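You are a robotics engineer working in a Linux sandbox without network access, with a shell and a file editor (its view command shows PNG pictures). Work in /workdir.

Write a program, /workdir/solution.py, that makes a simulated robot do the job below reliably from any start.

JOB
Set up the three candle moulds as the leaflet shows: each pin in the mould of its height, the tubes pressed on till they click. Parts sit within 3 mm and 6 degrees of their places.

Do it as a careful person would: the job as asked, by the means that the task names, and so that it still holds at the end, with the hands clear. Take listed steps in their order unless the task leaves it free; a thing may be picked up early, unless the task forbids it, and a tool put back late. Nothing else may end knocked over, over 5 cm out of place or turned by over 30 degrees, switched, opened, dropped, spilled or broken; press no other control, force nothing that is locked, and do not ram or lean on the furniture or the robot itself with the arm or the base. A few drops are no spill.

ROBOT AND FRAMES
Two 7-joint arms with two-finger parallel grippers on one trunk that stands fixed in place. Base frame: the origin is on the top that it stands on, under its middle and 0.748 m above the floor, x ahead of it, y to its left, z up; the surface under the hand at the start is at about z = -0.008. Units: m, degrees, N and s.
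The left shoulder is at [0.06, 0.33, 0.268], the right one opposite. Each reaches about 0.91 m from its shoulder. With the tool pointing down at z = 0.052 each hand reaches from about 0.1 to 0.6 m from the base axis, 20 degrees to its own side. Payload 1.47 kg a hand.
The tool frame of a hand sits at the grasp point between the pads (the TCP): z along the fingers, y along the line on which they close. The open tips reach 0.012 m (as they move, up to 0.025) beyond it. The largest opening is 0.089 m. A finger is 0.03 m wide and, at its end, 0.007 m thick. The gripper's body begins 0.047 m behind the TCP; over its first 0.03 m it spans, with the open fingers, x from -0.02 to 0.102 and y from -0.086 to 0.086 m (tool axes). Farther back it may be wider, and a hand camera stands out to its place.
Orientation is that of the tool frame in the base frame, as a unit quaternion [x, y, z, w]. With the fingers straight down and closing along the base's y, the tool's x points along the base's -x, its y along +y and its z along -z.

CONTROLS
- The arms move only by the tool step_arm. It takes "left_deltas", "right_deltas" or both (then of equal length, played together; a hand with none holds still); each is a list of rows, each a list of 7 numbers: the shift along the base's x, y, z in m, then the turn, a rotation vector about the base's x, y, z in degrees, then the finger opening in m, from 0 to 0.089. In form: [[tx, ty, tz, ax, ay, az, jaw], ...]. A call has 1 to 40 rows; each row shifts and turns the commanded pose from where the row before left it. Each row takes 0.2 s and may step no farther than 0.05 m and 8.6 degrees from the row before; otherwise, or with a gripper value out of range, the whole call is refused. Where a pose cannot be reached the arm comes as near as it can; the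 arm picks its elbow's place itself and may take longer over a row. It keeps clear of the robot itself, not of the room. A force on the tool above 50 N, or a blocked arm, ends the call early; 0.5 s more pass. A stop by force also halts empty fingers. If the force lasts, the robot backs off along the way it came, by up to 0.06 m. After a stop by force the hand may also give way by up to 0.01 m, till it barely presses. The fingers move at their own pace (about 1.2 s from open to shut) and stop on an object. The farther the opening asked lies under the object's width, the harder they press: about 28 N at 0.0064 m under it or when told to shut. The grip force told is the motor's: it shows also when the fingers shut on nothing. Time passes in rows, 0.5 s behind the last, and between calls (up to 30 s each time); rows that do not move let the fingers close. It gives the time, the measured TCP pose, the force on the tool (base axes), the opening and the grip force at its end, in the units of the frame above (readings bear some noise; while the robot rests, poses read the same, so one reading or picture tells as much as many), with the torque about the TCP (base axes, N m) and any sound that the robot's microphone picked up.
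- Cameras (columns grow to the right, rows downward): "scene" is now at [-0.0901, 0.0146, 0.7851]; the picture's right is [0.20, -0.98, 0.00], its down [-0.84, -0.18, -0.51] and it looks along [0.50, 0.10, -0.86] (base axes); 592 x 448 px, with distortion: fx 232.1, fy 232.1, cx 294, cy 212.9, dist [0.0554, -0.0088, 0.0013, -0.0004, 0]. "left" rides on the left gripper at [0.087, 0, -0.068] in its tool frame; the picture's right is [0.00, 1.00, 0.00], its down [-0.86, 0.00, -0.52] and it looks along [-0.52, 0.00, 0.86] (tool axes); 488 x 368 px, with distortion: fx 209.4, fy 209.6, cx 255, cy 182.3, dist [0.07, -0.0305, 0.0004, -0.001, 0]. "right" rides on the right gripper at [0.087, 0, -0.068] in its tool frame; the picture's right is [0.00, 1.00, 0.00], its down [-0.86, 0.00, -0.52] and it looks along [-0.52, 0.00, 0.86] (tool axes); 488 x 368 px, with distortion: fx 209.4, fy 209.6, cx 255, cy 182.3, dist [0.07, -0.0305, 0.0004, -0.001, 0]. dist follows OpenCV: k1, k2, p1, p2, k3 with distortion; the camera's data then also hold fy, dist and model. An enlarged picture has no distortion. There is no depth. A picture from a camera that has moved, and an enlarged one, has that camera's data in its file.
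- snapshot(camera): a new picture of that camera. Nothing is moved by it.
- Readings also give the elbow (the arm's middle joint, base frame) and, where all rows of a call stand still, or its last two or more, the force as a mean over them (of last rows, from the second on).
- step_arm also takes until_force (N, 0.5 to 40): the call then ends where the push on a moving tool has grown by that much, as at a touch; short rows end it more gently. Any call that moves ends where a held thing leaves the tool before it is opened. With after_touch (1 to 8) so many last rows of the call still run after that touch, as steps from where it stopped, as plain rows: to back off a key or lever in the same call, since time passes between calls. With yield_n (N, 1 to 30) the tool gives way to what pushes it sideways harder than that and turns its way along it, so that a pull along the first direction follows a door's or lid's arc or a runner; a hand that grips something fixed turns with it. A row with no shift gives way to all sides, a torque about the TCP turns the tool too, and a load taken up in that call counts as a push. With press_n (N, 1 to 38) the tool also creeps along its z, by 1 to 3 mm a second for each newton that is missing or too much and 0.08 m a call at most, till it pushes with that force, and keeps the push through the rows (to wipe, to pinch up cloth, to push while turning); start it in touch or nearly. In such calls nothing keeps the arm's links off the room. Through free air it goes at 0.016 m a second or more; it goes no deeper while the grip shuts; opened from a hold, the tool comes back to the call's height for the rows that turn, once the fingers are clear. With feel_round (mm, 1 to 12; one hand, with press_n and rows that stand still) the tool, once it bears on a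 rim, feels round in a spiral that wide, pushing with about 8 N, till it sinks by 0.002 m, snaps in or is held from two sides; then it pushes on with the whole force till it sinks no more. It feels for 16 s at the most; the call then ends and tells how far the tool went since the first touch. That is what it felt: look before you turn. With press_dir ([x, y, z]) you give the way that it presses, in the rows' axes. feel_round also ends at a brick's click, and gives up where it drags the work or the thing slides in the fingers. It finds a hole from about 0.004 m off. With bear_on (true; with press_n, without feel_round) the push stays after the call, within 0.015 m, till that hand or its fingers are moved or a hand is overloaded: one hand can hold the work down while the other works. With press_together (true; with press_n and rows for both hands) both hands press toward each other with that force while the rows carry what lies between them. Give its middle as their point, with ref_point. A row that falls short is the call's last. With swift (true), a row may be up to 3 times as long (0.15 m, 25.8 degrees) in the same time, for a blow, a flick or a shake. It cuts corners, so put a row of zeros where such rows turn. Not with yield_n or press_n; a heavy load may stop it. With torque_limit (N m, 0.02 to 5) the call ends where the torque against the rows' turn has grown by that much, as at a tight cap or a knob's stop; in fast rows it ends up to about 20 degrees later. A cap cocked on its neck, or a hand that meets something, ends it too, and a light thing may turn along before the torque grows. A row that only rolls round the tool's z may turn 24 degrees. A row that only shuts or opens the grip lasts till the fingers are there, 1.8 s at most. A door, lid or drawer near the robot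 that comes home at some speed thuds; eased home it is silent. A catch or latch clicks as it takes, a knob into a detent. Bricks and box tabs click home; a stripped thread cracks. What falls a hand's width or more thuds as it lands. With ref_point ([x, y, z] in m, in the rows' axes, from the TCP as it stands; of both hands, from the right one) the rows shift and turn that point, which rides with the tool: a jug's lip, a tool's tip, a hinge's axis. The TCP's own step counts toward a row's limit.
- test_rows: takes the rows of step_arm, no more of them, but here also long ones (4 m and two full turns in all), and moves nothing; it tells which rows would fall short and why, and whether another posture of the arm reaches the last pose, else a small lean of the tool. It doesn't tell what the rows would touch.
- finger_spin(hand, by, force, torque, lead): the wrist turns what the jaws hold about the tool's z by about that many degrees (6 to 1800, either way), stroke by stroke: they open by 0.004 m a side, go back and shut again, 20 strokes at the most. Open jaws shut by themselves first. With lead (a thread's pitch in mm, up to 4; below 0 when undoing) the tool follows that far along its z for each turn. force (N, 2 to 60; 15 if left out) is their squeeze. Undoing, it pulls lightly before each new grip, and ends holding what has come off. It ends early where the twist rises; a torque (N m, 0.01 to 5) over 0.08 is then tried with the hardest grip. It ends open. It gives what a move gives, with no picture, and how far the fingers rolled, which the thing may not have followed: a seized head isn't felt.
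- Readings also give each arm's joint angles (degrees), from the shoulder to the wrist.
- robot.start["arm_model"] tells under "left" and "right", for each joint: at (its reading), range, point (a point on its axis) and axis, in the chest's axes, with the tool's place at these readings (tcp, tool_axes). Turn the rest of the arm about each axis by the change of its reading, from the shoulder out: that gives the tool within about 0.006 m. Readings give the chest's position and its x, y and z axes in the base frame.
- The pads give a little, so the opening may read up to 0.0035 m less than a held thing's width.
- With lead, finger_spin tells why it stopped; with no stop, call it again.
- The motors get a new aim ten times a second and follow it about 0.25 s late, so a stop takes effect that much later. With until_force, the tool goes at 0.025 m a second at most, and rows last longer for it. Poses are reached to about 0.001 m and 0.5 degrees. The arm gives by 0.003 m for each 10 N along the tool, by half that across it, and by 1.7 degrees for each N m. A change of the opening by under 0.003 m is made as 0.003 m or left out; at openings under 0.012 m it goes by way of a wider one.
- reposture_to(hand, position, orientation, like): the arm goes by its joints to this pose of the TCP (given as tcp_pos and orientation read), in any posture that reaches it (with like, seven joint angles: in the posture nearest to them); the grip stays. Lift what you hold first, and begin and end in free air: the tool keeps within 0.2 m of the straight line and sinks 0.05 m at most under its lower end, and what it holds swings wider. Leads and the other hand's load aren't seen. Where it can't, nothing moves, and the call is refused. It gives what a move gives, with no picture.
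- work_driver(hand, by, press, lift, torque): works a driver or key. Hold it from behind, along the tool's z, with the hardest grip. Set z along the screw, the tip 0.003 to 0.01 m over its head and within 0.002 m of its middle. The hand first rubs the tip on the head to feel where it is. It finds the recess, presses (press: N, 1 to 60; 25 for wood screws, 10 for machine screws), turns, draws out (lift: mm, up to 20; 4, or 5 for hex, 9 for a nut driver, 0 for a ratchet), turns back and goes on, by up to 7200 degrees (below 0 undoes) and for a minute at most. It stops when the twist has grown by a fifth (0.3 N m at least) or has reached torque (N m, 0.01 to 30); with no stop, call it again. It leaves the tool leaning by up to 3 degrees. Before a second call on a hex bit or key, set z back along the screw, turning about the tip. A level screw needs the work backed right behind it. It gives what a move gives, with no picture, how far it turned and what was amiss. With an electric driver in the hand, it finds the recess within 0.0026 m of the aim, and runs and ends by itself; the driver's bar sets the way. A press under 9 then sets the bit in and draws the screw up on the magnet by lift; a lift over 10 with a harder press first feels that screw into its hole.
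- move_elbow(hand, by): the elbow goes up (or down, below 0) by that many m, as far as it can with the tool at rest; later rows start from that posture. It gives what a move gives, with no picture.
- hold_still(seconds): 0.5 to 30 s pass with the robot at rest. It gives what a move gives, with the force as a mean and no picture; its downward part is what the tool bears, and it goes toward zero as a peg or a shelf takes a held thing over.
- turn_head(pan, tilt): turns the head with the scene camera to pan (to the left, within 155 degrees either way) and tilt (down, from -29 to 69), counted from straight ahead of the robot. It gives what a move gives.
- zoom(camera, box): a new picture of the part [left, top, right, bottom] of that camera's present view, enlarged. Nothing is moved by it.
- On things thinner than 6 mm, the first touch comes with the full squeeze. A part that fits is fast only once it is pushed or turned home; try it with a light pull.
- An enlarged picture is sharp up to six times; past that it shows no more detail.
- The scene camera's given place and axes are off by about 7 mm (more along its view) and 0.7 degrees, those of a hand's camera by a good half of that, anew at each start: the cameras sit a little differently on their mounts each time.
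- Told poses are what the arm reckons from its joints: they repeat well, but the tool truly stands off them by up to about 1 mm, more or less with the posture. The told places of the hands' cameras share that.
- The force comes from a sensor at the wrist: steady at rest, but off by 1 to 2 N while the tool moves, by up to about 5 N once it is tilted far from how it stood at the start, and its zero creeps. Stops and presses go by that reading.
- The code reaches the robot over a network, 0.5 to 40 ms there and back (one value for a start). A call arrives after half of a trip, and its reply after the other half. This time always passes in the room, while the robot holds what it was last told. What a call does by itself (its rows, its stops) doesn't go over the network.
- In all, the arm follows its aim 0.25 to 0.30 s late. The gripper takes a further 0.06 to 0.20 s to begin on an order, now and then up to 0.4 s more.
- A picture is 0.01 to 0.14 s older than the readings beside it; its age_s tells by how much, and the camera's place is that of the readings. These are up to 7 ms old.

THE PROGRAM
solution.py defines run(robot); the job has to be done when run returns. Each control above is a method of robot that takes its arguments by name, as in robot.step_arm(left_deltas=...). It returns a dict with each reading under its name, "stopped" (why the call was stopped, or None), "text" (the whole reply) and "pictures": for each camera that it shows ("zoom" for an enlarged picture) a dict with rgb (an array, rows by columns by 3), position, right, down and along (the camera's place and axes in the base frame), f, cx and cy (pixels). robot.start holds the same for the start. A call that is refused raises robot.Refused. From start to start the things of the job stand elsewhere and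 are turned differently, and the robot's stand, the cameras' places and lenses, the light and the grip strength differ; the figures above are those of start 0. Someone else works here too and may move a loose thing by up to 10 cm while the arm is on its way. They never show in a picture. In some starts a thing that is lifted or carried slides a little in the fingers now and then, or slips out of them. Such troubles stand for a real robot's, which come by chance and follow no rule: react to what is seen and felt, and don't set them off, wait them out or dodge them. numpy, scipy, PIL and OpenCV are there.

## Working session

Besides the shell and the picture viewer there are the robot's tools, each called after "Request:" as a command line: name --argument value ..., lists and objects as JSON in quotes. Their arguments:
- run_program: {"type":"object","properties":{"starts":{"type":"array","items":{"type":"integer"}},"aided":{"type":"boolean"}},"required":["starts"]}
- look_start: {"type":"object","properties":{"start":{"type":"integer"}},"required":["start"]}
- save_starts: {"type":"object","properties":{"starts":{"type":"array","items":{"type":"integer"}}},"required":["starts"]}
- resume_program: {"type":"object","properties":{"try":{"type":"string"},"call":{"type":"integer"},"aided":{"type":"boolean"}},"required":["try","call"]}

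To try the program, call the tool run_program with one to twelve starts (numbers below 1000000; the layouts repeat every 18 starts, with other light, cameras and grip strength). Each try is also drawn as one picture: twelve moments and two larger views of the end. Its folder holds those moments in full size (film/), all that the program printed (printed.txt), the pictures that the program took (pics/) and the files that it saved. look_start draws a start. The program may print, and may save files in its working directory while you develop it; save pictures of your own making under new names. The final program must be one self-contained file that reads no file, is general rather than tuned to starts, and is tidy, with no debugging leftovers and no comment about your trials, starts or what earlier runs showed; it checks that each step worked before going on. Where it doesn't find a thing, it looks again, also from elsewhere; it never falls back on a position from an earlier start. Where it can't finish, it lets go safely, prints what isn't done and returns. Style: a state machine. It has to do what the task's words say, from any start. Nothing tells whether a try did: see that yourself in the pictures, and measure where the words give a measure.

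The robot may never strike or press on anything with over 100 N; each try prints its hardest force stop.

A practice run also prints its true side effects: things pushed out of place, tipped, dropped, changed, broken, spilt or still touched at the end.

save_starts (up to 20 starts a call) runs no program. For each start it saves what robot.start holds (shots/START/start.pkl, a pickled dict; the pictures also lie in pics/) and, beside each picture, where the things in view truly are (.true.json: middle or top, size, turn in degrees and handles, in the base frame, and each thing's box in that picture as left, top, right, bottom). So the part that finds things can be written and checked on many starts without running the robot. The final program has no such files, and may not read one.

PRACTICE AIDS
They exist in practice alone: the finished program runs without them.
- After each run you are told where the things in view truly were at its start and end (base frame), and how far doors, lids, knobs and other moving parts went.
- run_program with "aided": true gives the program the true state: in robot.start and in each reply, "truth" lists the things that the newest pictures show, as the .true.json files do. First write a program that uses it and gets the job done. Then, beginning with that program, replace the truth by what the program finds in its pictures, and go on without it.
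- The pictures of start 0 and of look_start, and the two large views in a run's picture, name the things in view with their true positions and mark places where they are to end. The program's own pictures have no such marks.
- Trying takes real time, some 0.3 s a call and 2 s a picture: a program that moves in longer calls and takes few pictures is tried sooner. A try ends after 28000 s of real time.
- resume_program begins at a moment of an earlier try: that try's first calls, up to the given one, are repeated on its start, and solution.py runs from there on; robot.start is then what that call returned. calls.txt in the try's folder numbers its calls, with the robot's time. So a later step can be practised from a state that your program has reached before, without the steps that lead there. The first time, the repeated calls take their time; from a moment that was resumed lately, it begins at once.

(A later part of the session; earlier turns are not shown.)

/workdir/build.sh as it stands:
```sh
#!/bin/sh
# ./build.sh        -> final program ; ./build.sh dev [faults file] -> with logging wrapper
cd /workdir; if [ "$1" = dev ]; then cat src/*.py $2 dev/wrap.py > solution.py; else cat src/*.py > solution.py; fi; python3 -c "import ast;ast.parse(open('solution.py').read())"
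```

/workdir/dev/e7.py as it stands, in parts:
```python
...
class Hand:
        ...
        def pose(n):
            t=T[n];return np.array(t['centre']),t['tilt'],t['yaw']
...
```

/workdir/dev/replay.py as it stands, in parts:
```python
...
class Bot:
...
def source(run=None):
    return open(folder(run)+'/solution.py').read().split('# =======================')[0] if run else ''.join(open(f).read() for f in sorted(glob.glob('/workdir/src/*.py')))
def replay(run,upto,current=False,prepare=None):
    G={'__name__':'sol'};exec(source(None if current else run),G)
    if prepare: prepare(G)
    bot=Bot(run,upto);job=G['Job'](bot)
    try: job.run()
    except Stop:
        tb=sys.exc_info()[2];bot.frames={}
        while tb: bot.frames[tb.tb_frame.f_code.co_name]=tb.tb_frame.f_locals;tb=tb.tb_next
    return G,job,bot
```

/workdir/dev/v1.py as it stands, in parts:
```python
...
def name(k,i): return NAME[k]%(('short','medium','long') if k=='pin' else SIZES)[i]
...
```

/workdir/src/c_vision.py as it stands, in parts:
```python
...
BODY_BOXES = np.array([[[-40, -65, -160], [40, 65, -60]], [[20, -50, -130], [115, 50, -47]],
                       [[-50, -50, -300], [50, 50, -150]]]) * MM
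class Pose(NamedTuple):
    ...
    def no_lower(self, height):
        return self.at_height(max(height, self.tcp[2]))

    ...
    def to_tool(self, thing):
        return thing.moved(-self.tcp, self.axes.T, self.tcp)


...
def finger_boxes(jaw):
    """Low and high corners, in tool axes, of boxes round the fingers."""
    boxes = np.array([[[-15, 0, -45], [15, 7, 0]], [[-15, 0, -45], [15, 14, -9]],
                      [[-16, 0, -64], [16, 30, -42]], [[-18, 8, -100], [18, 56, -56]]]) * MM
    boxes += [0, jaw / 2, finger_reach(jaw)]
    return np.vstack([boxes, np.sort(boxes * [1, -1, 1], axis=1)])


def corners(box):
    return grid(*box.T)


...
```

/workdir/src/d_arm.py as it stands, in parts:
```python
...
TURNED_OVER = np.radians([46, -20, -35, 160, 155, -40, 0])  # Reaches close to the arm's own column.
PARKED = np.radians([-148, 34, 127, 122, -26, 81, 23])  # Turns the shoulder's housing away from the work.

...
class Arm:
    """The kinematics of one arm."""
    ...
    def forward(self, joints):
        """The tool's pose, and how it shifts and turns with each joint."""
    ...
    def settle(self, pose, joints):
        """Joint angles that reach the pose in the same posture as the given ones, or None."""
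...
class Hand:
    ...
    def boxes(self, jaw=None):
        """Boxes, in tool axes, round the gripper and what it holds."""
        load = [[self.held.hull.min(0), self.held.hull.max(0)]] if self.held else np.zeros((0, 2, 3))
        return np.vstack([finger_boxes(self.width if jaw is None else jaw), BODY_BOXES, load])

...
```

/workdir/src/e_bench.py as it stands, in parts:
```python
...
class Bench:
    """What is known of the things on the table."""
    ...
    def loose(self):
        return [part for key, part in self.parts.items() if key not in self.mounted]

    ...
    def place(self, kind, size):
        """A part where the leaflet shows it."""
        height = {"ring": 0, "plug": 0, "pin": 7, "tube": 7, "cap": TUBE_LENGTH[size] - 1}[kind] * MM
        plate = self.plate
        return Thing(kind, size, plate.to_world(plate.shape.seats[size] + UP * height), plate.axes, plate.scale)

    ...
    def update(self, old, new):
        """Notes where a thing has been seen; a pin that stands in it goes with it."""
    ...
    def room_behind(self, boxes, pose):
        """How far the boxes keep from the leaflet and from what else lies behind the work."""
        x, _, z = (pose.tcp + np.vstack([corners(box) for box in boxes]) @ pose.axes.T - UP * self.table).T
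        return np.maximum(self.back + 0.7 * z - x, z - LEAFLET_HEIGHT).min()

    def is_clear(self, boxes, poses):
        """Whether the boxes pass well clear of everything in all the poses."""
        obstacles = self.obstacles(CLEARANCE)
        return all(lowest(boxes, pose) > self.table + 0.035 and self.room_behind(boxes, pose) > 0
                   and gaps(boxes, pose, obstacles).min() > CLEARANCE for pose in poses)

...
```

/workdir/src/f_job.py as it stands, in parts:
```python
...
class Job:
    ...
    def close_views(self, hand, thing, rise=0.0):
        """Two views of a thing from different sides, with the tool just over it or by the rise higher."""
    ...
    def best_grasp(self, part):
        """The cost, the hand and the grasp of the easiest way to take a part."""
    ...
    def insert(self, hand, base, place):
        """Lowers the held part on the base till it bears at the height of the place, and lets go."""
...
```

```bash
cd /workdir && cat > /tmp/t3.py <<'E'
import sys;sys.path.insert(0,'dev')
from replay import *
G,job,bot=replay('032_start83',2,current=True);globals().update({k:v for k,v in G.items() if k!='__name__'})
for hand in job.hands:
    arm=hand.arm;goal=arm.forward(PARKED)[0];print(hand.side,np.degrees(hand.joints),hand.pose.tcp*1000,goal.tcp*1000)
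    for height in np.arange(min(hand.pose.tcp[2], goal.tcp[2]), 0.42, 0.025):
        first, last = hand.pose.no_lower(height), goal.no_lower(height)
        ends = arm.settle(first, hand.joints), arm.settle(last, PARKED)
        print(round(height,3),[None if e is None else np.degrees(e) for e in ends])
        if all(e is not None for e in ends):
            P=[arm.forward(b)[0] for b in np.linspace(*ends,7)];print('   ',[(p.tcp*1000).round().tolist() for p in P],min(job.bench.room_behind(hand.boxes(),p) for p in P))
E
python3 /tmp/t3.py | cut -c1-260
```

```text
Setback in SURVEY: the plate is not to be seen.
Setback in SURVEY: the plate is not to be seen.
Setback in SURVEY: the plate is not to be seen.
Setback in WITHDRAW: the left hand has no clear way to [0.4 0.6 0.3].
Not done: small plug, medium plug, large plug, small pin, medium pin, large pin, small tube, medium tube, large tube, small cap, medium cap, large cap.
left [  30.8   -7.5    1.5  108.3    0.2   79.1 -147.8] [432.9  93.8 330.5] [376.6 552.6 297.6]
0.298 [array([  30.7,   -7.5,    1.5,  108.3,    0.2,   79. , -147.9]), array([-148.,   34.,  127.,  122.,  -26.,   81.,   23.])]
    [[433.0, 94.0, 331.0], [464.0, 174.0, 261.0], [471.0, 256.0, 208.0], [462.0, 329.0, 183.0], [449.0, 399.0, 191.0], [425.0, 474.0, 232.0], [377.0, 553.0, 298.0]] -0.09011048835881108
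0.323 [array([  30.7,   -7.5,    1.5,  108.3,    0.2,   79. , -147.9]), array([-145.8,   34.9,  127.4,  117.9,  -26.3,   85.5,   23.8])]
    [[433.0, 94.0, 331.0], [463.0, 171.0, 264.0], [471.0, 250.0, 214.0], [465.0, 323.0, 193.0], [453.0, 395.0, 205.0], [429.0, 473.0, 251.0], [377.0, 553.0, 323.0]] -0.08079109408092863
0.348 [array([  30.7,   -7.3,    1.5,  105.3,    0.2,   81.8, -147.9]), array([-143.6,   35.3,  127.8,  113.5,  -26.4,   89.8,   24.4])]
    [[433.0, 94.0, 348.0], [464.0, 167.0, 283.0], [475.0, 245.0, 234.0], [471.0, 319.0, 213.0], [460.0, 393.0, 227.0], [434.0, 473.0, 274.0], [377.0, 553.0, 348.0]] -0.06039738783044543
0.373 [array([  30.7,   -6.7,    1.5,  100.6,    0.2,   85.9, -147.8]), array([-141.2,   35.3,  127.9,  108.9,  -26.3,   93.9,   24.8])]
    [[433.0, 94.0, 373.0], [467.0, 163.0, 308.0], [481.0, 241.0, 260.0], [479.0, 317.0, 240.0], [467.0, 394.0, 254.0], [438.0, 475.0, 300.0], [377.0, 553.0, 373.0]] -0.037730487230091675
0.398 [array([  30.7,   -5.8,    1.5,   95.4,    0.2,   90.2, -147.8]), array([-138.8,   34.6,  127.8,  103.8,  -26.1,   98. ,   24.9])]
    [[433.0, 94.0, 398.0], [469.0, 160.0, 336.0], [486.0, 237.0, 289.0], [487.0, 315.0, 269.0], [474.0, 395.0, 282.0], [441.0, 477.0, 328.0], [377.0, 553.0, 398.0]] -0.020655080728737674
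right [  61.4  -40.5  -32.9  128.3  -20.5   87.3 -143.7] [ 366.6 -253.7  330.5] [ 376.5 -552.6  297.5]
0.298 [array([  61.4,  -40.5,  -32.9,  128.3,  -20.5,   87.3, -143.7]), array([-148.,   34.,  127.,  122.,  -26.,   81.,   23.])]
    [[367.0, -254.0, 331.0], [386.0, -303.0, 331.0], [403.0, -354.0, 278.0], [402.0, -404.0, 207.0], [394.0, -440.0, 167.0], [398.0, -481.0, 194.0], [377.0, -553.0, 298.0]] -0.07104485380898229
0.323 [array([  61.4,  -40.5,  -32.9,  128.3,  -20.5,   87.3, -143.7]), array([-145.8,   34.9,  127.4,  117.9,  -26.3,   85.5,   23.8])]
    [[367.0, -254.0, 331.0], [385.0, -301.0, 335.0], [404.0, -349.0, 285.0], [406.0, -398.0, 218.0], [402.0, -434.0, 181.0], [404.0, -479.0, 214.0], [377.0, -553.0, 323.0]] -0.0686414882385662
0.348 [array([  62.9,  -40.3,  -32.9,  125.2,  -20.5,   90.1, -143.3]), array([-143.6,   35.3,  127.8,  113.5,  -26.4,   89.8,   24.4])]
    [[367.0, -254.0, 348.0], [384.0, -295.0, 355.0], [407.0, -337.0, 306.0], [415.0, -386.0, 239.0], [413.0, -427.0, 204.0], [413.0, -478.0, 238.0], [377.0, -553.0, 348.0]] -0.06409674489840567
0.373 [array([  65.2,  -39.8,  -33. ,  120.4,  -20.3,   94. , -142.8]), array([-141.2,   35.2,  127.9,  108.9,  -26.3,   93.9,   24.8])]
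    [[367.0, -254.0, 373.0], [382.0, -285.0, 382.0], [409.0, -321.0, 334.0], [425.0, -371.0, 267.0], [426.0, -419.0, 231.0], [421.0, -476.0, 265.0], [377.0, -553.0, 373.0]] -0.05678474305942943
0.398 [array([  67.3,  -38.9,  -33.1,  115.4,  -20.2,   97.9, -142.4]), array([-138.8,   34.6,  127.8,  103.8,  -26.1,   98. ,   24.9])]
    [[367.0, -254.0, 398.0], [379.0, -277.0, 409.0], [410.0, -305.0, 363.0], [433.0, -355.0, 296.0], [438.0, -410.0, 261.0], [429.0, -474.0, 293.0], [377.0, -553.0, 398.0]] -0.04081590717468081
```

```bash
cd /workdir && cat > /tmp/t4.py <<'E'
import sys;sys.path.insert(0,'dev')
from replay import *
G={};exec(source(),G);globals().update(G)
cases=[]
for d in sorted(glob.glob('runs/030*')+glob.glob('runs/02[48]*')):
    try: b=Bot(d[5:],0)
    except Exception: continue
    for s in('left','right'):
        A=Arm(b.start,s);prev=None;Q=[]
        for m,k,r in b.calls:
            if isinstance(r,str) or s+'_joint angles' not in r: continue
            q=np.array(r[s+'_joint angles']);p=abs(q[0]+45)<2 and abs(q[1]+36)<2
            if prev is not None and p!=prev[1]: Q.append((prev[0] if p else q))
            prev=q,p
        cases+=[(A,np.radians(q),i==0) for i,q in enumerate(Q[:3]+Q[3::4])]
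    del b
print(len(cases))
boxes=np.vstack([finger_boxes(.089),BODY_BOXES])
for P in ([-135,12,95,104,-12,100,0],[-135,0,95,104,0,100,0],[-135,8,95,100,-8,105,90],[-135,8,95,100,-8,105,-90]):
    P=np.radians(P);out=[]
    for A,q,first_ in cases[::2]:
        B=Bench([A]);B.back=.35 if first_ else .39
        goal=A.forward(P)[0];cur=A.forward(q)[0];res=-1
        for height in np.arange(min(cur.tcp[2], goal.tcp[2]), 0.42, 0.025):
            ends=A.settle(cur.no_lower(height),q),A.settle(goal.no_lower(height),P)
            if any(e is None for e in ends): res=-2;break
            if B.is_clear(boxes,(A.forward(x)[0] for x in np.linspace(*ends,14))): res=height-min(cur.tcp[2], goal.tcp[2]);break
        out.append(round(res,3))
    g=cases[0][0].forward(P)[0];c=g.tcp+np.vstack([corners(x) for x in boxes])@g.axes.T
    print(np.degrees(P),g.tcp*1000,c.min(0)*1000,c.max(0)*1000,dict(zip(*[x.tolist() for x in np.unique(out,return_counts=True)])))
E
python3 /tmp/t4.py
```

```text
167
[-135.   12.   95.  104.  -12.  100.    0.] [307.5 616.  297.5] [246.9 536.3 280.5] [465.9 754.5 593.9] {0.0: 44, 0.025: 7, 0.05: 5, 0.075: 3, 0.1: 4, 0.125: 6, 0.15: 10, 0.175: 4, 0.2: 1}
[-135.    0.   95.  104.    0.  100.    0.] [345.5 569.5 297.1] [282.  493.5 280.1] [506.1 715.6 591.5] {0.0: 60, 0.025: 3, 0.05: 3, 0.075: 3, 0.1: 2, 0.125: 13}
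[-135.    8.   95.  100.   -8.  105.   90.] [313.5 599.8 323.6] [221.1 539.8 291.5] [476.2 751.5 617.8] {0.0: 61, 0.025: 3, 0.05: 3, 0.075: 3, 0.1: 1, 0.125: 2, 0.15: 11}
[-135.    8.   95.  100.   -8.  105.  -90.] [313.5 599.8 323.6] [244.7 493.6 291.5] [476.2 744.4 617.8] {0.0: 61, 0.025: 4, 0.05: 3, 0.075: 6, 0.1: 4, 0.125: 4, 0.15: 2}
```

```bash
cd /workdir && sed -i 's/\[-148, 34, 127, 122, -26, 81, 23\]/[-135, 8, 103, 100, -8, 105, -90]/' src/d_arm.py && sed -i 's/^for P in .*/for P in (np.degrees(PARKED),):/; s/cases\[::2\]/cases/' /tmp/t4.py && python3 /tmp/t4.py && cat src/*.py > solution.py && sed -n '/^import re$/,$p' runs/031_start83/solution.py | sed 's/for q in (None,.*/for q in (None,):/; s/for z in (.1,.22)/for z in (.1,.22,.33)/; s/for bearing in (-50,)/for bearing in (-35,-60)/; /if yaw==-90 and/d' >> solution.py
```

```text
167
[-135.    8.  103.  100.   -8.  105.  -90.] [347.4 561.5 330.8] [273.7 448.5 299.5] [514.  687.7 626.5] {0.0: 121, 0.025: 9, 0.05: 9, 0.075: 7, 0.1: 10, 0.125: 8, 0.15: 3}
```

Request:
run_program --starts '[83]' --aided true

```text
start 83: the program ran to its end; ended at 16 s after 47 calls; force stops 0; side effects: none; picture: runs/033_start83/film.png
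truly, at the start (base frame, m): mould plate middle [0.254, 0.184, 0.006], turned -19.0 degrees; small mould plug middle [0.375, 0.44, 0.013], turned -97.0 degrees; short wick pin middle [0.261, 0.382, 0.036], turned -97.0 degrees; small centring cap middle [0.28, -0.238, 0.009], turned -91.0 degrees; medium mould plug middle [0.366, 0.36, 0.013], turned -97.0 degrees; medium wick pin middle [0.277, 0.524, 0.044], turned -97.0 degrees; medium centring cap middle [0.282, -0.162, 0.009], turned -91.0 degrees; large mould plug middle [0.385, 0.519, 0.013], turned -97.0 degrees; long wick pin middle [0.266, 0.452, 0.051], turned -97.0 degrees; large centring cap middle [0.284, -0.086, 0.009], turned -91.0 degrees; small mould tube middle [0.446, -0.32, 0.015], turned -67.0 degrees; medium mould tube middle [0.388, -0.088, 0.035], turned -91.0 degrees; large mould tube middle [0.386, -0.165, 0.043], turned -91.0 degrees; leaflet middle [0.594, 0.194, 0.131], turned -86.0 degrees; tube tray middle [0.334, -0.163, 0.004], turned -91.0 degrees; yellow t-shirt middle [0.58, -0.26, 0.032], its own corners (two of the hem, then the upper outer ends) [[0.483, -0.29, 0.001], [0.575, -0.295, -0.001], [0.647, -0.334, 0.002], [0.548, -0.164, -0.001]], the middle of its top edge [0.676, -0.222, 0.009], 23% lying open
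truly, at the end (base frame, m): mould plate middle [0.254, 0.184, 0.006], turned -19.0 degrees; small mould plug middle [0.375, 0.44, 0.013], turned -97.0 degrees; short wick pin middle [0.261, 0.382, 0.036], turned -97.0 degrees; small centring cap middle [0.28, -0.238, 0.009], turned -91.0 degrees; medium mould plug middle [0.366, 0.36, 0.013], turned -97.0 degrees; medium centring cap middle [0.282, -0.162, 0.009], turned -91.0 degrees; large mould plug middle [0.385, 0.519, 0.013], turned -97.0 degrees; long wick pin middle [0.266, 0.452, 0.051], turned -97.0 degrees; large centring cap middle [0.284, -0.086, 0.009], turned -91.0 degrees; small mould tube middle [0.446, -0.32, 0.015], turned -67.0 degrees; medium mould tube middle [0.388, -0.088, 0.035], turned -91.0 degrees; large mould tube middle [0.386, -0.165, 0.043], turned -91.0 degrees; tube tray middle [0.334, -0.163, 0.004], turned -91.0 degrees; plug tray middle [0.329, 0.445, 0.008], turned -97.0 degrees; leaflet middle [0.594, 0.194, 0.131], turned -86.0 degrees; creased cotton square middle [0.473, 0.907, 0.138], its own corners [[0.298, 1.06, 0.14], [0.287, 0.794, 0.138], [0.631, 0.769, 0.141], [0.642, 1.035, 0.139]], 100% lying open
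```

```bash
cd /workdir && sed "s/the arm would meet the robot's body/B/g" $(ls -d runs/* | tail -1)/log.txt | cut -c1-200
```

```text
0.1 -35 -90:127B -50:128 -10:127 40:155B 90:127B 130:175 170:163
0.1 -60 -90:125 -50:127 -10:125B 40:149B 90:153B 130:177 170:125
0.22 -35 -90:135 -50:114 -10:116 40:153 90:141 130:167 170:158
0.22 -60 -90:113 -50:121 -10:124 40:160 90:146 130:172 170:124
0.33 -35 -90:95 -50:96 -10:111 40:138 90:133 130:153 170:118
0.33 -60 -90:82 -50:85 -10:110 40:119 90:127 130:138 170:110
```

```bash
cd /workdir && ./build.sh dev && cat > /tmp/t5.py <<'E'
import sys;sys.path.insert(0,'dev')
from replay import *
# smoke test of the new planning code on benches from an old run
G0,job0,bot=replay('030_start83',425)
G={};exec(source(),G)
class B:
    Refused=Refused;start=bot.start
job=G['Job'](B());b=job.bench
def conv(t):
    n=G['Thing'](t.kind,t.size,t.foot,t.axes,t.scale);return n
b.plate=conv(job0.bench.plate);b.stands=[conv(s) for s in job0.bench.stands];b.parts={k:conv(p) for k,p in job0.bench.parts.items()};b.mounted=job0.bench.mounted;b.table=job0.bench.table;b.back=job0.bench.back
import time
for p in b.loose():
    t=time.time();c,h,g=job.best_grasp(p);print(p,c,h.side,G['heading'](g.pose.axes[:,0]),time.time()-t)
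    if p.kind=='cap': print('  place yaw',G['heading'](G['placing'](g.pose.to_tool(p),b.place(*p.key),g.pose.axes).axes[:,0]))
job.travel=lambda h,*w:print('travel',w[0].tcp,[round(G['heading'](x.axes[:,0])) for x in w])
for h in job.hands:
    h.look=lambda *a:None
    t=time.time();job.close_views(h,b.place('cap',0));print(time.time()-t)
E
python3 /tmp/t5.py
```

```text
Setback in PICK: the large pin is not where it was.
medium cap 1.48836132314905 right 59.99999999999999 1.2706730365753174
  place yaw 132.11515765733296
large cap 1.427021306726407 right 45.0 1.2805812358856201
  place yaw 116.4638208677632
travel [0.2 0.2 0.1] [60, 35, 10, -15, -40]
travel [0.2 0.2 0.1] [-40]
0.8079588413238525
travel [0.2 0.2 0.1] [-80, -55, -30, -5, 20]
travel [0.2 0.2 0.1] [20]
0.5745861530303955
```

Request:
run_program --starts '[83,84,90,93]' --aided true

```text
start 83: the program ran to its end; ended at 1396 s after 647 calls; force stops 0; side effects: none; picture: runs/034_start83/film.png
truly, at the start (base frame, m): mould plate middle [0.254, 0.184, 0.006], turned -19.0 degrees; small mould plug middle [0.375, 0.44, 0.013], turned -97.0 degrees; short wick pin middle [0.261, 0.382, 0.036], turned -97.0 degrees; small centring cap middle [0.28, -0.238, 0.009], turned -91.0 degrees; medium mould plug middle [0.366, 0.36, 0.013], turned -97.0 degrees; medium wick pin middle [0.277, 0.524, 0.044], turned -97.0 degrees; medium centring cap middle [0.282, -0.162, 0.009], turned -91.0 degrees; large mould plug middle [0.385, 0.519, 0.013], turned -97.0 degrees; long wick pin middle [0.266, 0.452, 0.051], turned -97.0 degrees; large centring cap middle [0.284, -0.086, 0.009], turned -91.0 degrees; small mould tube middle [0.446, -0.32, 0.015], turned -67.0 degrees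; medium mould tube middle [0.388, -0.088, 0.035], turned -91.0 degrees; large mould tube middle [0.386, -0.165, 0.043], turned -91.0 degrees; leaflet middle [0.594, 0.194, 0.131], turned -86.0 degrees; tube tray middle [0.334, -0.163, 0.004], turned -91.0 degrees; yellow t-shirt middle [0.58, -0.26, 0.032], its own corners (two of the hem, then the upper outer ends) [[0.483, -0.29, 0.001], [0.575, -0.295, -0.001], [0.647, -0.334, 0.002], [0.548, -0.164, -0.001]], the middle of its top edge [0.676, -0.222, 0.009], 23% lying open
truly, at the end (base frame, m): mould plate middle [0.254, 0.185, 0.006], turned -19.0 degrees; small mould plug middle [0.165, 0.215, 0.019], turned 142.0 degrees; small centring cap middle [0.166, 0.215, 0.066], turned 161.0 degrees; medium mould plug middle [0.254, 0.184, 0.019], turned -127.0 degrees; medium centring cap middle [0.254, 0.184, 0.081], turned -19.0 degrees; large mould plug middle [0.343, 0.154, 0.019], turned -138.0 degrees; long wick pin middle [0.344, 0.154, 0.065], turned -101.0 degrees; large centring cap middle [0.344, 0.154, 0.096], turned -19.0 degrees; small mould tube middle [0.165, 0.215, 0.041], turned -134.0 degrees; medium mould tube middle [0.254, 0.184, 0.049], turned -46.0 degrees; large mould tube middle [0.343, 0.154, 0.056], turned -92.0 degrees; plug tray middle [0.329, 0.446, 0.008], turned -97.0 degrees; creased cotton square middle [0.473, 0.907, 0.138], its own corners [[0.298, 1.06, 0.14], [0.287, 0.794, 0.138], [0.631, 0.769, 0.141], [0.642, 1.035, 0.139]], 100% lying open
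[225] Setback in MOUNT: the left hand does not get to [0.2 0.2 0.1].
[266] Setback in PICK: the large pin is not where it was.
[303] Setback in PICK: the small pin slipped out of the left hand.
[321] Setback in PICK: the large pin is not where it was.
[346] Setback in PICK: the small pin slipped out of the left hand.
[646] All three moulds are set up.

start 84: the program ran to its end; ended at 1173 s after 609 calls; force stops 0; side effects: none; picture: runs/034_start84/film.png
truly, at the start (base frame, m): mould plate middle [0.232, 0.196, 0.004], turned 177.0 degrees; small mould plug middle [0.354, 0.409, 0.01], turned -90.0 degrees; small centring cap middle [0.361, -0.234, 0.007], turned -3.0 degrees; medium mould plug middle [0.354, 0.333, 0.01], turned -90.0 degrees; medium centring cap middle [0.272, -0.229, 0.007], turned -3.0 degrees; large mould plug middle [0.354, 0.485, 0.01], turned -90.0 degrees; large centring cap middle [0.183, -0.225, 0.007], turned -3.0 degrees; small mould tube middle [0.365, -0.145, 0.024], turned -3.0 degrees; medium mould tube middle [0.188, -0.136, 0.032], turned -3.0 degrees; large mould tube middle [0.314, -0.353, 0.018], turned -160.0 degrees; leaflet middle [0.542, 0.099, 0.128], turned -93.0 degrees; yellow t-shirt middle [0.518, -0.296, 0.03], its own corners (two of the hem, then the upper outer ends) [[0.42, -0.323, -0.001], [0.511, -0.331, -0.003], [0.582, -0.372, 0.0], [0.489, -0.199, -0.003]], the middle of its top edge [0.615, -0.262, 0.006], 23% lying open; tube tray middle [0.274, -0.185, 0.001], turned -3.0 degrees
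truly, at the end (base frame, m): mould plate middle [0.231, 0.195, 0.004], turned 177.0 degrees; small centring cap middle [0.322, 0.192, 0.06], turned -3.0 degrees; medium mould plug middle [0.231, 0.196, 0.016], turned -93.0 degrees; medium centring cap middle [0.231, 0.196, 0.075], turned 177.0 degrees; large mould plug middle [0.142, 0.2, 0.016], turned 179.0 degrees; long wick pin middle [0.142, 0.2, 0.059], turned -45.0 degrees; large centring cap middle [0.142, 0.199, 0.089], turned -2.0 degrees; small mould tube middle [0.321, 0.192, 0.037], turned -3.0 degrees; medium mould tube middle [0.231, 0.196, 0.044], turned -1.0 degrees; large mould tube middle [0.142, 0.2, 0.051], turned -165.0 degrees; plug tray middle [0.31, 0.409, 0.006], turned -90.0 degrees; creased cotton square middle [0.448, 0.874, 0.136], its own corners [[0.279, 1.032, 0.138], [0.259, 0.767, 0.136], [0.602, 0.73, 0.139], [0.622, 0.996, 0.137]], 100% lying open; iron heat dial middle [0.095, 0.88, 0.216], turned to 0.0 degrees (shut 0.0, open 270.0); ironing board middle [0.445, 0.875, -0.306], turned -3.0 degrees; yellow t-shirt middle [0.551, -0.33, 0.029], its own corners (two of the hem, then the upper outer ends) [[0.433, -0.316, -0.001], [0.52, -0.353, -0.003], [0.595, -0.417, 0.0], [0.537, -0.234, 0.0]], the middle of its top edge [0.657, -0.319, 0.007], 23% lying open; iron middle [0.096, 0.895, 0.212], turned -93.0 degrees
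truly, parts that move: iron heat dial turns from 0 (shut) to 270 (open) degrees: 0 at the start, 0 to 0 on the way, 0 at the end
[149] Setback in VERIFY: the left hand has no clear way to [0.1 0.2 0.1].
[149] Setback in PICK: the left hand does not get to [0.1 0.2 0.1].
[156] Setback in PICK: the right hand does not get to [0.1 0.2 0.1].
[165] Setback in PICK: the left hand does not get to [0.1 0.2 0.1].
[168] Setback in PICK: the left hand does not get to [0.1 0.2 0.1].
[344] Setback in PICK: the medium tube is not where it was.
[392] Setback in PICK: the large tube is not where it was.
[424] Setback in PICK: the large tube is not where it was.
[551] Setback in PICK: the right hand does not get to [ 0.2 -0.2  0.1].
[608] All three moulds are set up.

start 90: the program ran to its end; ended at 772 s after 441 calls; force stops 0; side effects: none; picture: runs/034_start90/film.png
truly, at the start (base frame, m): mould plate middle [0.34, 0.156, -0.001], turned 171.0 degrees; small mould plug middle [0.39, 0.412, 0.006], turned -95.0 degrees; small centring cap middle [0.331, -0.256, 0.003], turned -86.0 degrees; medium mould plug middle [0.383, 0.337, 0.006], turned -95.0 degrees; medium centring cap middle [0.326, -0.18, 0.003], turned -86.0 degrees; large mould plug middle [0.396, 0.488, 0.006], turned -95.0 degrees; large centring cap middle [0.322, -0.103, 0.003], turned -86.0 degrees; small mould tube middle [0.451, -0.326, 0.008], turned -123.0 degrees; medium mould tube middle [0.422, -0.097, 0.027], turned -86.0 degrees; large mould tube middle [0.404, -0.222, 0.018], turned -45.0 degrees; leaflet middle [0.613, 0.183, 0.124], turned -92.0 degrees; tube tray middle [0.377, -0.177, -0.003], turned -86.0 degrees; yellow t-shirt middle [0.629, -0.258,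 0.025], its own corners (two of the hem, then the upper outer ends) [[0.534, -0.295, -0.005], [0.626, -0.294, -0.007], [0.701, -0.327, -0.005], [0.59, -0.165, -0.007]], the middle of its top edge [0.721, -0.213, 0.002], 23% lying open; plug tray middle [0.346, 0.416, 0.001], turned -95.0 degrees
truly, at the end (base frame, m): mould plate middle [0.34, 0.156, -0.001], turned 171.0 degrees; small mould plug middle [0.429, 0.141, 0.011], turned -91.0 degrees; small centring cap middle [0.429, 0.142, 0.056], turned -9.0 degrees; medium mould plug middle [0.34, 0.156, 0.011], turned -93.0 degrees; medium wick pin middle [0.34, 0.156, 0.048], turned -96.0 degrees; medium centring cap middle [0.341, 0.157, 0.071], turned -9.0 degrees; large mould plug middle [0.252, 0.169, 0.011], turned -119.0 degrees; long wick pin middle [0.252, 0.169, 0.055], turned -92.0 degrees; large centring cap middle [0.252, 0.17, 0.085], turned -9.0 degrees; small mould tube middle [0.429, 0.141, 0.033], turned -151.0 degrees; medium mould tube middle [0.34, 0.156, 0.04], turned -100.0 degrees; large mould tube middle [0.252, 0.169, 0.047], turned -81.0 degrees; plug tray middle [0.346, 0.416, 0.001], turned -95.0 degrees; creased cotton square middle [0.432, 0.897, 0.132], its own corners [[0.246, 1.036, 0.133], [0.255, 0.771, 0.132], [0.6, 0.771, 0.135], [0.591, 1.037, 0.132]], 100% lying open; ironing board middle [0.428, 0.898, -0.31], turned 3.0 degrees; iron middle [0.079, 0.88, 0.206], turned -87.0 degrees
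[440] All three moulds are set up.

start 93: the program ran to its end; ended at 844 s after 466 calls; force stops 0; side effects: none; picture: runs/034_start93/film.png
truly, at the start (base frame, m): mould plate middle [0.254, 0.099, 0.006], turned -49.0 degrees; small mould plug middle [0.364, 0.371, 0.012], turned -96.0 degrees; small centring cap middle [0.229, -0.302, 0.008], turned -95.0 degrees; medium mould plug middle [0.356, 0.294, 0.012], turned -96.0 degrees; medium centring cap middle [0.236, -0.22, 0.008], turned -95.0 degrees; large mould plug middle [0.372, 0.447, 0.012], turned -96.0 degrees; large centring cap middle [0.243, -0.138, 0.008], turned -95.0 degrees; small mould tube middle [0.295, -0.286, 0.018], turned -29.0 degrees; medium mould tube middle [0.341, -0.146, 0.034], turned -95.0 degrees; large mould tube middle [0.334, -0.228, 0.041], turned -95.0 degrees; yellow t-shirt middle [0.525, -0.336, 0.032], its own corners (two of the hem, then the upper outer ends) [[0.426, -0.359, 0.001], [0.517, -0.371, -0.001], [0.587, -0.413, 0.002], [0.499, -0.238, -0.001]], the middle of its top edge [0.622, -0.304, 0.008], 23% lying open; leaflet middle [0.564, 0.143, 0.13], turned -92.0 degrees; tube tray middle [0.285, -0.224, 0.003], turned -95.0 degrees
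truly, at the end (base frame, m): mould plate middle [0.254, 0.099, 0.006], turned -49.0 degrees; small mould plug middle [0.194, 0.167, 0.018], turned -93.0 degrees; small centring cap middle [0.195, 0.167, 0.063], turned -48.0 degrees; medium mould plug middle [0.254, 0.1, 0.018], turned -98.0 degrees; medium centring cap middle [0.254, 0.1, 0.078], turned -49.0 degrees; large mould plug middle [0.313, 0.031, 0.018], turned -29.0 degrees; long wick pin middle [0.313, 0.032, 0.062], turned -94.0 degrees; large centring cap middle [0.313, 0.032, 0.092], turned -48.0 degrees; small mould tube middle [0.194, 0.167, 0.039], turned -101.0 degrees; medium mould tube middle [0.254, 0.1, 0.047], turned -99.0 degrees; large mould tube middle [0.313, 0.031, 0.054], turned -94.0 degrees; creased cotton square middle [0.489, 0.836, 0.138], its own corners [[0.324, 0.999, 0.139], [0.296, 0.735, 0.138], [0.638, 0.688, 0.141], [0.666, 0.953, 0.139]], 100% lying open; plug tray middle [0.32, 0.376, 0.007], turned -96.0 degrees; iron middle [0.137, 0.867, 0.213], turned -95.0 degrees; ironing board middle [0.486, 0.838, -0.304], turned -5.0 degrees; yellow t-shirt middle [0.525, -0.336, 0.032], its own corners (two of the hem, then the upper outer ends) [[0.426, -0.359, 0.001], [0.517, -0.371, -0.001], [0.587, -0.413, 0.002], [0.499, -0.238, -0.001]], the middle of its top edge [0.622, -0.304, 0.008], 23% lying open
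[465] All three moulds are set up.
```

```bash
cd /workdir && grep END runs/034*/log.txt | cut -c6-300
```

```text
034_start83/log.txt:END plug0[ 0 -1]z-0t0 plug1[ 0 -1]z-0t0 plug2[0 0]z-0t0 pin0[ 0 -1]z-0t0 pin1[ 0 -1]z-0t0 pin2[1 0]z-0t0 tube0[ 0 -1]z1t0 tube1[ 0 -1]z1t0 tube2[0 0]z1t0 cap0[1 0]z-0t0y0 cap1[ 0 -1]z0t0y0 cap2[1 0]z0t0y0
034_start84/log.txt:END plug0[ 0 -2]z0t0 plug1[ 0 -1]z0t0 plug2[-1  0]z-1t0 pin0[ 0 -2]z-1t1 pin1[ 0 -1]z-1t0 pin2[-1  0]z-1t0 tube0[ 0 -2]z-1t0 tube1[ 0 -1]z-1t0 tube2[-1  0]z-1t180 cap0[-1 -2]z-1t0y0 cap1[ 0 -1]z-0t0y0 cap2[-1  1]z0t0y1
034_start90/log.txt:END plug0[-1  1]z-1t0 plug1[0 0]z-1t0 plug2[-1  1]z-1t0 pin0[-1  1]z-1t0 pin1[0 0]z-1t0 pin2[-1  1]z-1t0 tube0[-1  1]z-1t180 tube1[0 0]z-1t0 tube2[-1  1]z-1t0 cap0[0 0]z-1t0y0 cap1[-1 -1]z-0t0y0 cap2[-1  0]z-1t0y0
034_start93/log.txt:END plug0[ 0 -1]z-1t0 plug1[-1  1]z-1t0 plug2[-1  0]z-1t0 pin0[ 0 -1]z-1t0 pin1[-1  1]z-1t0 pin2[-1  1]z-1t0 tube0[ 0 -1]z-1t180 tube1[-1  1]z-1t0 tube2[-1  0]z-1t0 cap0[1 0]z-0t0y1 cap1[-1  1]z0t0y0 cap2[-1  1]z-1t0y1
```

```bash
cd /workdir && cat > dev/track.py <<'E'
"""track.py RUN name.. : when things moved (truth)"""
import sys;sys.path.insert(0,'dev')
from replay import *
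b=Bot(sys.argv[1],0);last={}
for n,(m,k,r) in enumerate(b.calls):
    t=None if isinstance(r,str) else r.get('truth')
    for x in (t or []):
        if any(a in x['name'] for a in sys.argv[2:]):
            c=np.array(x['centre'])*1000;o=last.get(x['name'])
            if o is None or np.abs(c-o[0]).max()>4: print(n+1,x['name'],c,'tilt',x['tilt'],'yaw',x['yaw'],'prev seen',o and o[1]);last[x['name']]=[c,n+1]
            last[x['name']][1]=n+1
E
python3 dev/track.py 034_start84 shirt "large mould tube" | head -12; dev/L 034_start84 140 185 130 | grep -v "sight\|grasp cost"
```

```text
1 large mould tube [ 314. -353.   18.] tilt 90 yaw -160.0 prev seen None
 #140 280.6 l step? [142.3 199.6 44.3] yaw -60 F [0.2 -0.3 -0.1] w 37.2/14 TOUCH 
 #141 283.1 l step [142.4 199.7 41.9] yaw -60 F [0.6 0.7 0.4] w 37.2/13 
 #142 285.7 l step [142.7 198.9 38.8] yaw -60 F [1.9 -0.1 -0.7] w 36.0/11 
 #143 288.3 l step [143.2 198.4 36.8] yaw -60 F [-1.4 0.5 3.8] w 36.4/12 
 #144 290.8 l step [143.1 198. 36.7] yaw -60 F [-0.3 2.8 15.2] w 37.2/15 
 #145 291.6 l step [143.1 197.9 36.9] yaw -59 F [0.3 0.6 2.2] w 36.4/12 
 release -5.6 high
 #146 292.8 l step [143.1 197.9 36.9] yaw -59 F [0.1 0.3 -0.3] w 51.9/0 
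 #147 294.1 l step [143.4 197.8 81.8] yaw -59 F [-0.1 0.3 -0.4] w 51.9/0 
== VERIFY ('plug' 2) t 294.1 cpu 40
 #148 296.3 l step [143.1 199.2 71.1] yaw -59 F [-0.1 0.3 -0.3] w 51.9/0 
PRINT Setback in VERIFY: the left hand has no clear way to [0.1 0.2 0.1].
== LET_GO ('plug' 2) t 296.3 cpu 42
== PICK ('plug' 2) t 296.3 cpu 43
PRINT Setback in PICK: the left hand does not get to [0.1 0.2 0.1].
== LET_GO ('plug' 2) t 296.3 cpu 44
== PICK ('plug' 2) t 296.3 cpu 45
 #150 302.2 l repo [247.4 176.1 252.6] yaw 34 [56 -22 -1 135 165 -62 -84] F [-0.4 -0.2 0.0] w 51.9/0 
 #151 304.3 l repo [353.1 -54.3 332.9] yaw 31 [52 -22 3 135 160 0 -79] F [-1.3 0.5 0.0] w 51.9/0 
 #152 308.2 l repo [370.4 -113.2 470.4] yaw 31 [54 -22 1 135 3 0 78] F [-1.3 0.6 0.0] w 51.9/0 
 #153 310.3 l repo [279. 17.8 257.2] yaw 25 [52 -22 2 135 1 62 79] F [-0.1 0.3 -0.1] w 51.9/0 
 #154 314.7 l repo [347.1 562.1 330.6] yaw -59 [-130 13 101 100 -11 106 -87] F [-0.2 0.7 0.0] w 51.9/0 
 #155 320.2 r repo [142.6 198.6 294.8] yaw 35 [79 11 2 92 -1 77 47] F [0.0 -0.1 0.0] w 88.8/0 
 #156 321.4 r step [142.5 199.1 226.1] yaw 35 F [0.0 -0.1 -0.4] w 88.8/0 {'right hand out of reach approached as far as the arm ca
PRINT Setback in PICK: the right hand does not get to [0.1 0.2 0.1].
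== LET_GO ('plug' 2) t 321.4 cpu 46
== PICK ('plug' 2) t 321.4 cpu 47
 #157 323.7 r step [142.4 198.8 302.2] yaw 35 F [-0.3 -0.1 0.0] w 88.8/0 
 #158 328.6 r repo [347.5 -561.6 330.2] yaw 59 [-129 12 100 100 -11 106 -87] F [-0.8 -0.3 0.5] w 88.8/0 
 #159 333.0 l repo [279.4 17. 257.8] yaw 25 [52 -22 2 135 1 62 79] F [0.2 0.3 -0.3] w 51.9/0 
 #160 335.1 l repo [370.5 -113.6 471.2] yaw 31 [55 -22 0 135 2 0 78] F [-1.5 0.7 0.3] w 51.9/0 
 #161 339.0 l repo [352.6 -54.4 332.8] yaw 31 [52 -22 4 136 160 0 -78] F [-1.0 0.5 0.0] w 51.9/0 
 #162 341.1 l repo [247.9 176.3 252.5] yaw 34 [56 -22 -1 135 165 -62 -84] F [-0.2 -0.5 0.2] w 51.9/0 
 #163 343.0 l repo [142.3 199. 144.2] yaw 50 [111 -36 -34 158 156 -54 -34] F [0.1 0.1 -0.3] w 51.9/0 
 #164 344.2 l step [142.4 199.1 144.6] yaw 50 F [0.2 0.1 -0.3] w 60.1/0 
PRINT Setback in PICK: the left hand does not get to [0.1 0.2 0.1].
== LET_GO ('plug' 2) t 344.2 cpu 49
== PICK ('plug' 2) t 344.2 cpu 49
 #166 347.9 l step [142.1 198.9 295.4] yaw 50 F [0.0 -0.1 -0.3] w 60.1/0 
 #167 350.2 l repo [141.2 198.1 294.3] yaw 115 [128 -49 -30 139 157 -86 44] F [0.0 0.2 0.0] w 60.1/0 
 #168 351.2 l step [141.1 198.7 244.1] yaw 115 F [-0.1 0.2 0.0] w 60.1/0 {'left hand out of reach approached as far as the arm can
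PRINT Setback in PICK: the left hand does not get to [0.1 0.2 0.1].
== LET_GO ('plug' 2) t 351.2 cpu 50
== PICK ('plug' 2) t 351.2 cpu 51
 #169 353.4 l step [140.2 197.9 295.4] yaw 115 F [-0.1 0.1 -0.3] w 60.1/0 
 #170 356.7 l repo [248.4 176. 294.3] yaw 34 [58 -23 -2 129 165 -69 -86] F [0.0 -0.2 -0.1] w 60.1/0 
 #171 357.6 l step [247. 176.6 252.1] yaw 34 F [0.1 -0.1 0.2] w 60.1/0 
 #172 359.7 l repo [353. -54.5 333.3] yaw 31 [51 -22 5 135 159 0 -77] F [-1.5 0.5 0.0] w 60.1/0 
 #173 363.7 l repo [370.7 -113.6 470.4] yaw 31 [52 -22 3 135 6 0 75] F [-1.4 0.4 0.1] w 60.1/0 
 #174 365.9 l repo [278.6 17.8 257.4] yaw 25 [51 -22 3 135 2 62 78] F [0.2 0.1 0.0] w 60.1/0 
 #175 370.3 l repo [347.4 562.1 331.1] yaw -59 [-130 12 101 100 -11 106 -86] F [-0.1 0.7 -0.1] w 60.1/0 
 #176 375.9 r repo [141.3 198.1 295. ] yaw 5 [80 11 1 92 0 77 76] F [0.0 -0.3 -0.4] w 88.8/0 
 #177 377.7 r step [140.3 198.1 144.4] yaw 5 F [0.0 -1.0 -0.6] w 88.8/0 
 #178 378.9 r step [140.4 197.9 145.3] yaw 5 F [0.2 -0.1 0.0] w 60.1/0 
 #180 381.9 r repo [141.2 200.6 79.6] yaw -75 [82 24 0 112 0 45 156] F [0.0 0.0 -0.1] w 60.1/0 
 #182 383.6 r step [141.1 200.6 79.8] yaw -75 F [0.2 -0.2 -0.2] w 56.0/0 
 #183 387.7 r step? [141.9 200.2 41.3] yaw -75 F [-0.1 -0.1 0.0] w 56.0/0 
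 #184 389.1 r step [142. 200.2 41.5] yaw -75 F [0.2 -0.1 0.2] w 37.2/13 
 #185 390.4 r step [142. 200.6 71.8] yaw -75 F [0.6 -0.6 -1.0] w 37.2/14 
== MOUNT ('plug' 2) t 390.4 cpu 54Traceback (most recent call last):
  File "/workdir/dev/track.py", line 10, in <module>
    if o is None or np.abs(c-o[0]).max()>4: print(n+1,x['name'],c,'tilt',x['tilt'],'yaw',x['yaw'],'prev seen',o and o[1]);last[x['name']]=[c,n+1]
                                                                         ~^^^^^^^^
KeyError: 'tilt'
```

```bash
cd /workdir && sed -i "s/x\['tilt'\],'yaw',x\['yaw'\]/x.get('tilt'),'yaw',x.get('yaw')/" dev/track.py; python3 dev/track.py 034_start84 shirt "large mould tube" "medium mould tube"| head -14; python3 dev/track.py 034_start83 "long wick" "short wick" "plug tray" | head -24; dev/L 034_start83 217 240 130 | grep -v "sight\|grasp cost"
```

```text
1 medium mould tube [ 188. -136.   32.] tilt 0 yaw -3.0 prev seen None
1 large mould tube [ 314. -353.   18.] tilt 90 yaw -160.0 prev seen None
1 yellow t-shirt [ 518. -296.   30.] tilt None yaw None prev seen None
343 medium mould tube [ 256. -154.   32.] tilt 0 yaw -2.0 prev seen 342
345 medium mould tube [ 275. -159.   32.] tilt 0 yaw -2.0 prev seen 344
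365 medium mould tube [ 276. -159.   62.] tilt 0 yaw -2.0 prev seen 364
366 medium mould tube [ 275. -159.   86.] tilt 0 yaw -2.0 prev seen 365
367 medium mould tube [232. 196. 154.] tilt 0 yaw -2.0 prev seen 366
369 medium mould tube [231. 196.  65.] tilt 0 yaw -1.0 prev seen 368
371 medium mould tube [231. 195.  45.] tilt 1 yaw -1.0 prev seen 370
390 yellow t-shirt [ 521. -311.   31.] tilt None yaw None prev seen 389
418 yellow t-shirt [ 537. -321.   30.] tilt None yaw None prev seen 415
420 yellow t-shirt [ 551. -330.   29.] tilt None yaw None prev seen 419
443 large mould tube [ 314. -353.   48.] tilt 90 yaw -130.0 prev seen 442
1 short wick pin [261. 382.  36.] tilt 2 yaw -97.0 prev seen None
1 long wick pin [266. 452.  51.] tilt 3 yaw -97.0 prev seen None
4 plug tray [329. 445.   8.] tilt 0 yaw -97.0 prev seen None
225 short wick pin [260. 382.  66.] tilt 0 yaw -97.0 prev seen 224
226 short wick pin [261. 382.  82.] tilt 0 yaw -97.0 prev seen 225
228 short wick pin [259. 382.  59.] tilt 0 yaw -96.0 prev seen 227
230 short wick pin [260. 382.  36.] tilt 0 yaw -95.0 prev seen 229
370 long wick pin [266. 452.  81.] tilt 3 yaw -97.0 prev seen 369
371 long wick pin [267. 451. 106.] tilt 3 yaw -97.0 prev seen 370
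372 long wick pin [340. 152. 110.] tilt 3 yaw -97.0 prev seen 371
374 long wick pin [341. 153.  87.] tilt 3 yaw -97.0 prev seen 373
376 long wick pin [342. 152.  64.] tilt 3 yaw -100.0 prev seen 375
396 short wick pin [260. 382.  66.] tilt 0 yaw -93.0 prev seen 395
397 short wick pin [260. 382.  91.] tilt 0 yaw -93.0 prev seen 396
398 short wick pin [165. 216.  93.] tilt 0 yaw 162.0 prev seen 397
400 short wick pin [166. 216.  71.] tilt 1 yaw 162.0 prev seen 399
402 short wick pin [166. 215.  49.] tilt 1 yaw 161.0 prev seen 401
 #217 511.4 l step [260.3 382. 183.1] yaw -140 F [0.2 0.2 0.2] w 59.9/0 
 #219 513.9 l repo [260.5 381.9 118.2] yaw -60 [48 -21 -51 150 157 -46 136] F [0.1 0.1 0.3] w 59.9/0 
 pin small pin [261.1 382.8 35.8] tilt 2.2 sc 0.70 err [0.1 0.8 -0.2] ttilt 2
 #221 516.5 l step [260.9 382.3 119.2] yaw -45 F [0.2 0.2 0.2] w 59.9/0 
 #222 518.0 l step [260.4 381.8 119.2] yaw -45 F [0.2 0.3 0.2] w 24.1/0 
 #223 521.9 l step? [260.1 382. 74.2] yaw -45 F [0.1 0.3 0.4] w 24.1/0 
 #224 523.2 l step [260. 382. 74.1] yaw -45 F [0.2 0.3 0.4] w 3.9/26 
 #225 524.6 l step [260.3 382. 104.3] yaw -45 F [0.3 0.3 0.0] w 3.9/25 
== MOUNT ('pin' 0) t 524.6 cpu 144
PRINT Setback in MOUNT: the left hand does not get to [0.2 0.2 0.1].
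== LET_GO ('pin' 0) t 524.6 cpu 146
 #226 527.6 l step [260.3 382.1 120.7] yaw -45 F [0.1 0.3 0.1] w 3.9/26 
 load small pin [260.6 381.7 82.4] tilt 0.2 sc 0.70 err [-0.4 -0.3 0.4] ttilt 0 in tool [0.6 -0. 72.1] [-0.2 0. ]
 #228 529.5 l step? [259.1 382.1 97.2] yaw -45 F [0.1 0.3 0.2] w 3.9/26 
 load small pin [259.4 381.7 58.9] tilt 0.2 sc 0.70 err [0.4 -0.3 -0.1] ttilt 0 in tool [0.6 -0. 72.1] [-0.2 0. ]
 #230 533.1 l step? [260.1 382. 73.9] yaw -45 F [0.0 0.3 0.8] w 3.9/25 TOUCH 
 release -13.9 high
 #231 534.2 l step [260.1 382. 73.8] yaw -45 F [0.0 0.3 0.4] w 19.9/0 
 #232 535.6 l step [259.2 381.7 119.1] yaw -45 F [0.1 0.6 0.0] w 19.9/0 
== PICK ('pin' 1) t 535.6 cpu 146
 #233 541.4 l repo [247.6 176.4 252.3] yaw 34 [56 -22 -1 135 165 -62 -85] F [0.4 0.1 0.2] w 19.9/0 
 #234 543.5 l repo [352.9 -54.5 333.1] yaw 31 [53 -22 3 136 160 0 -79] F [0.9 -0.1 0.1] w 19.9/0 
 #235 547.4 l repo [370.5 -113.6 470.6] yaw 31 [54 -22 2 135 3 0 78] F [1.0 -0.1 0.2] w 19.9/0 
 #236 549.4 l repo [278.7 17.9 256.9] yaw 25 [52 -22 3 135 1 62 80] F [0.3 0.2 0.3] w 19.9/0 
 #237 553.8 l repo [277.3 524.4 198.4] yaw -65 [-40 -34 -2 153 -1 62 -105] F [0.3 0.2 0.2] w 19.9/0 
 #238 555.3 l step [277.3 524.5 199.4] yaw -65 F [0.2 0.3 0.1] w 59.9/0 
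 #240 557.9 l repo [277.5 523.9 134. ] yaw 15 [-43 -28 1 160 1 48 -28] F [0.2 0.5 0.2] w 59.9/0 
```

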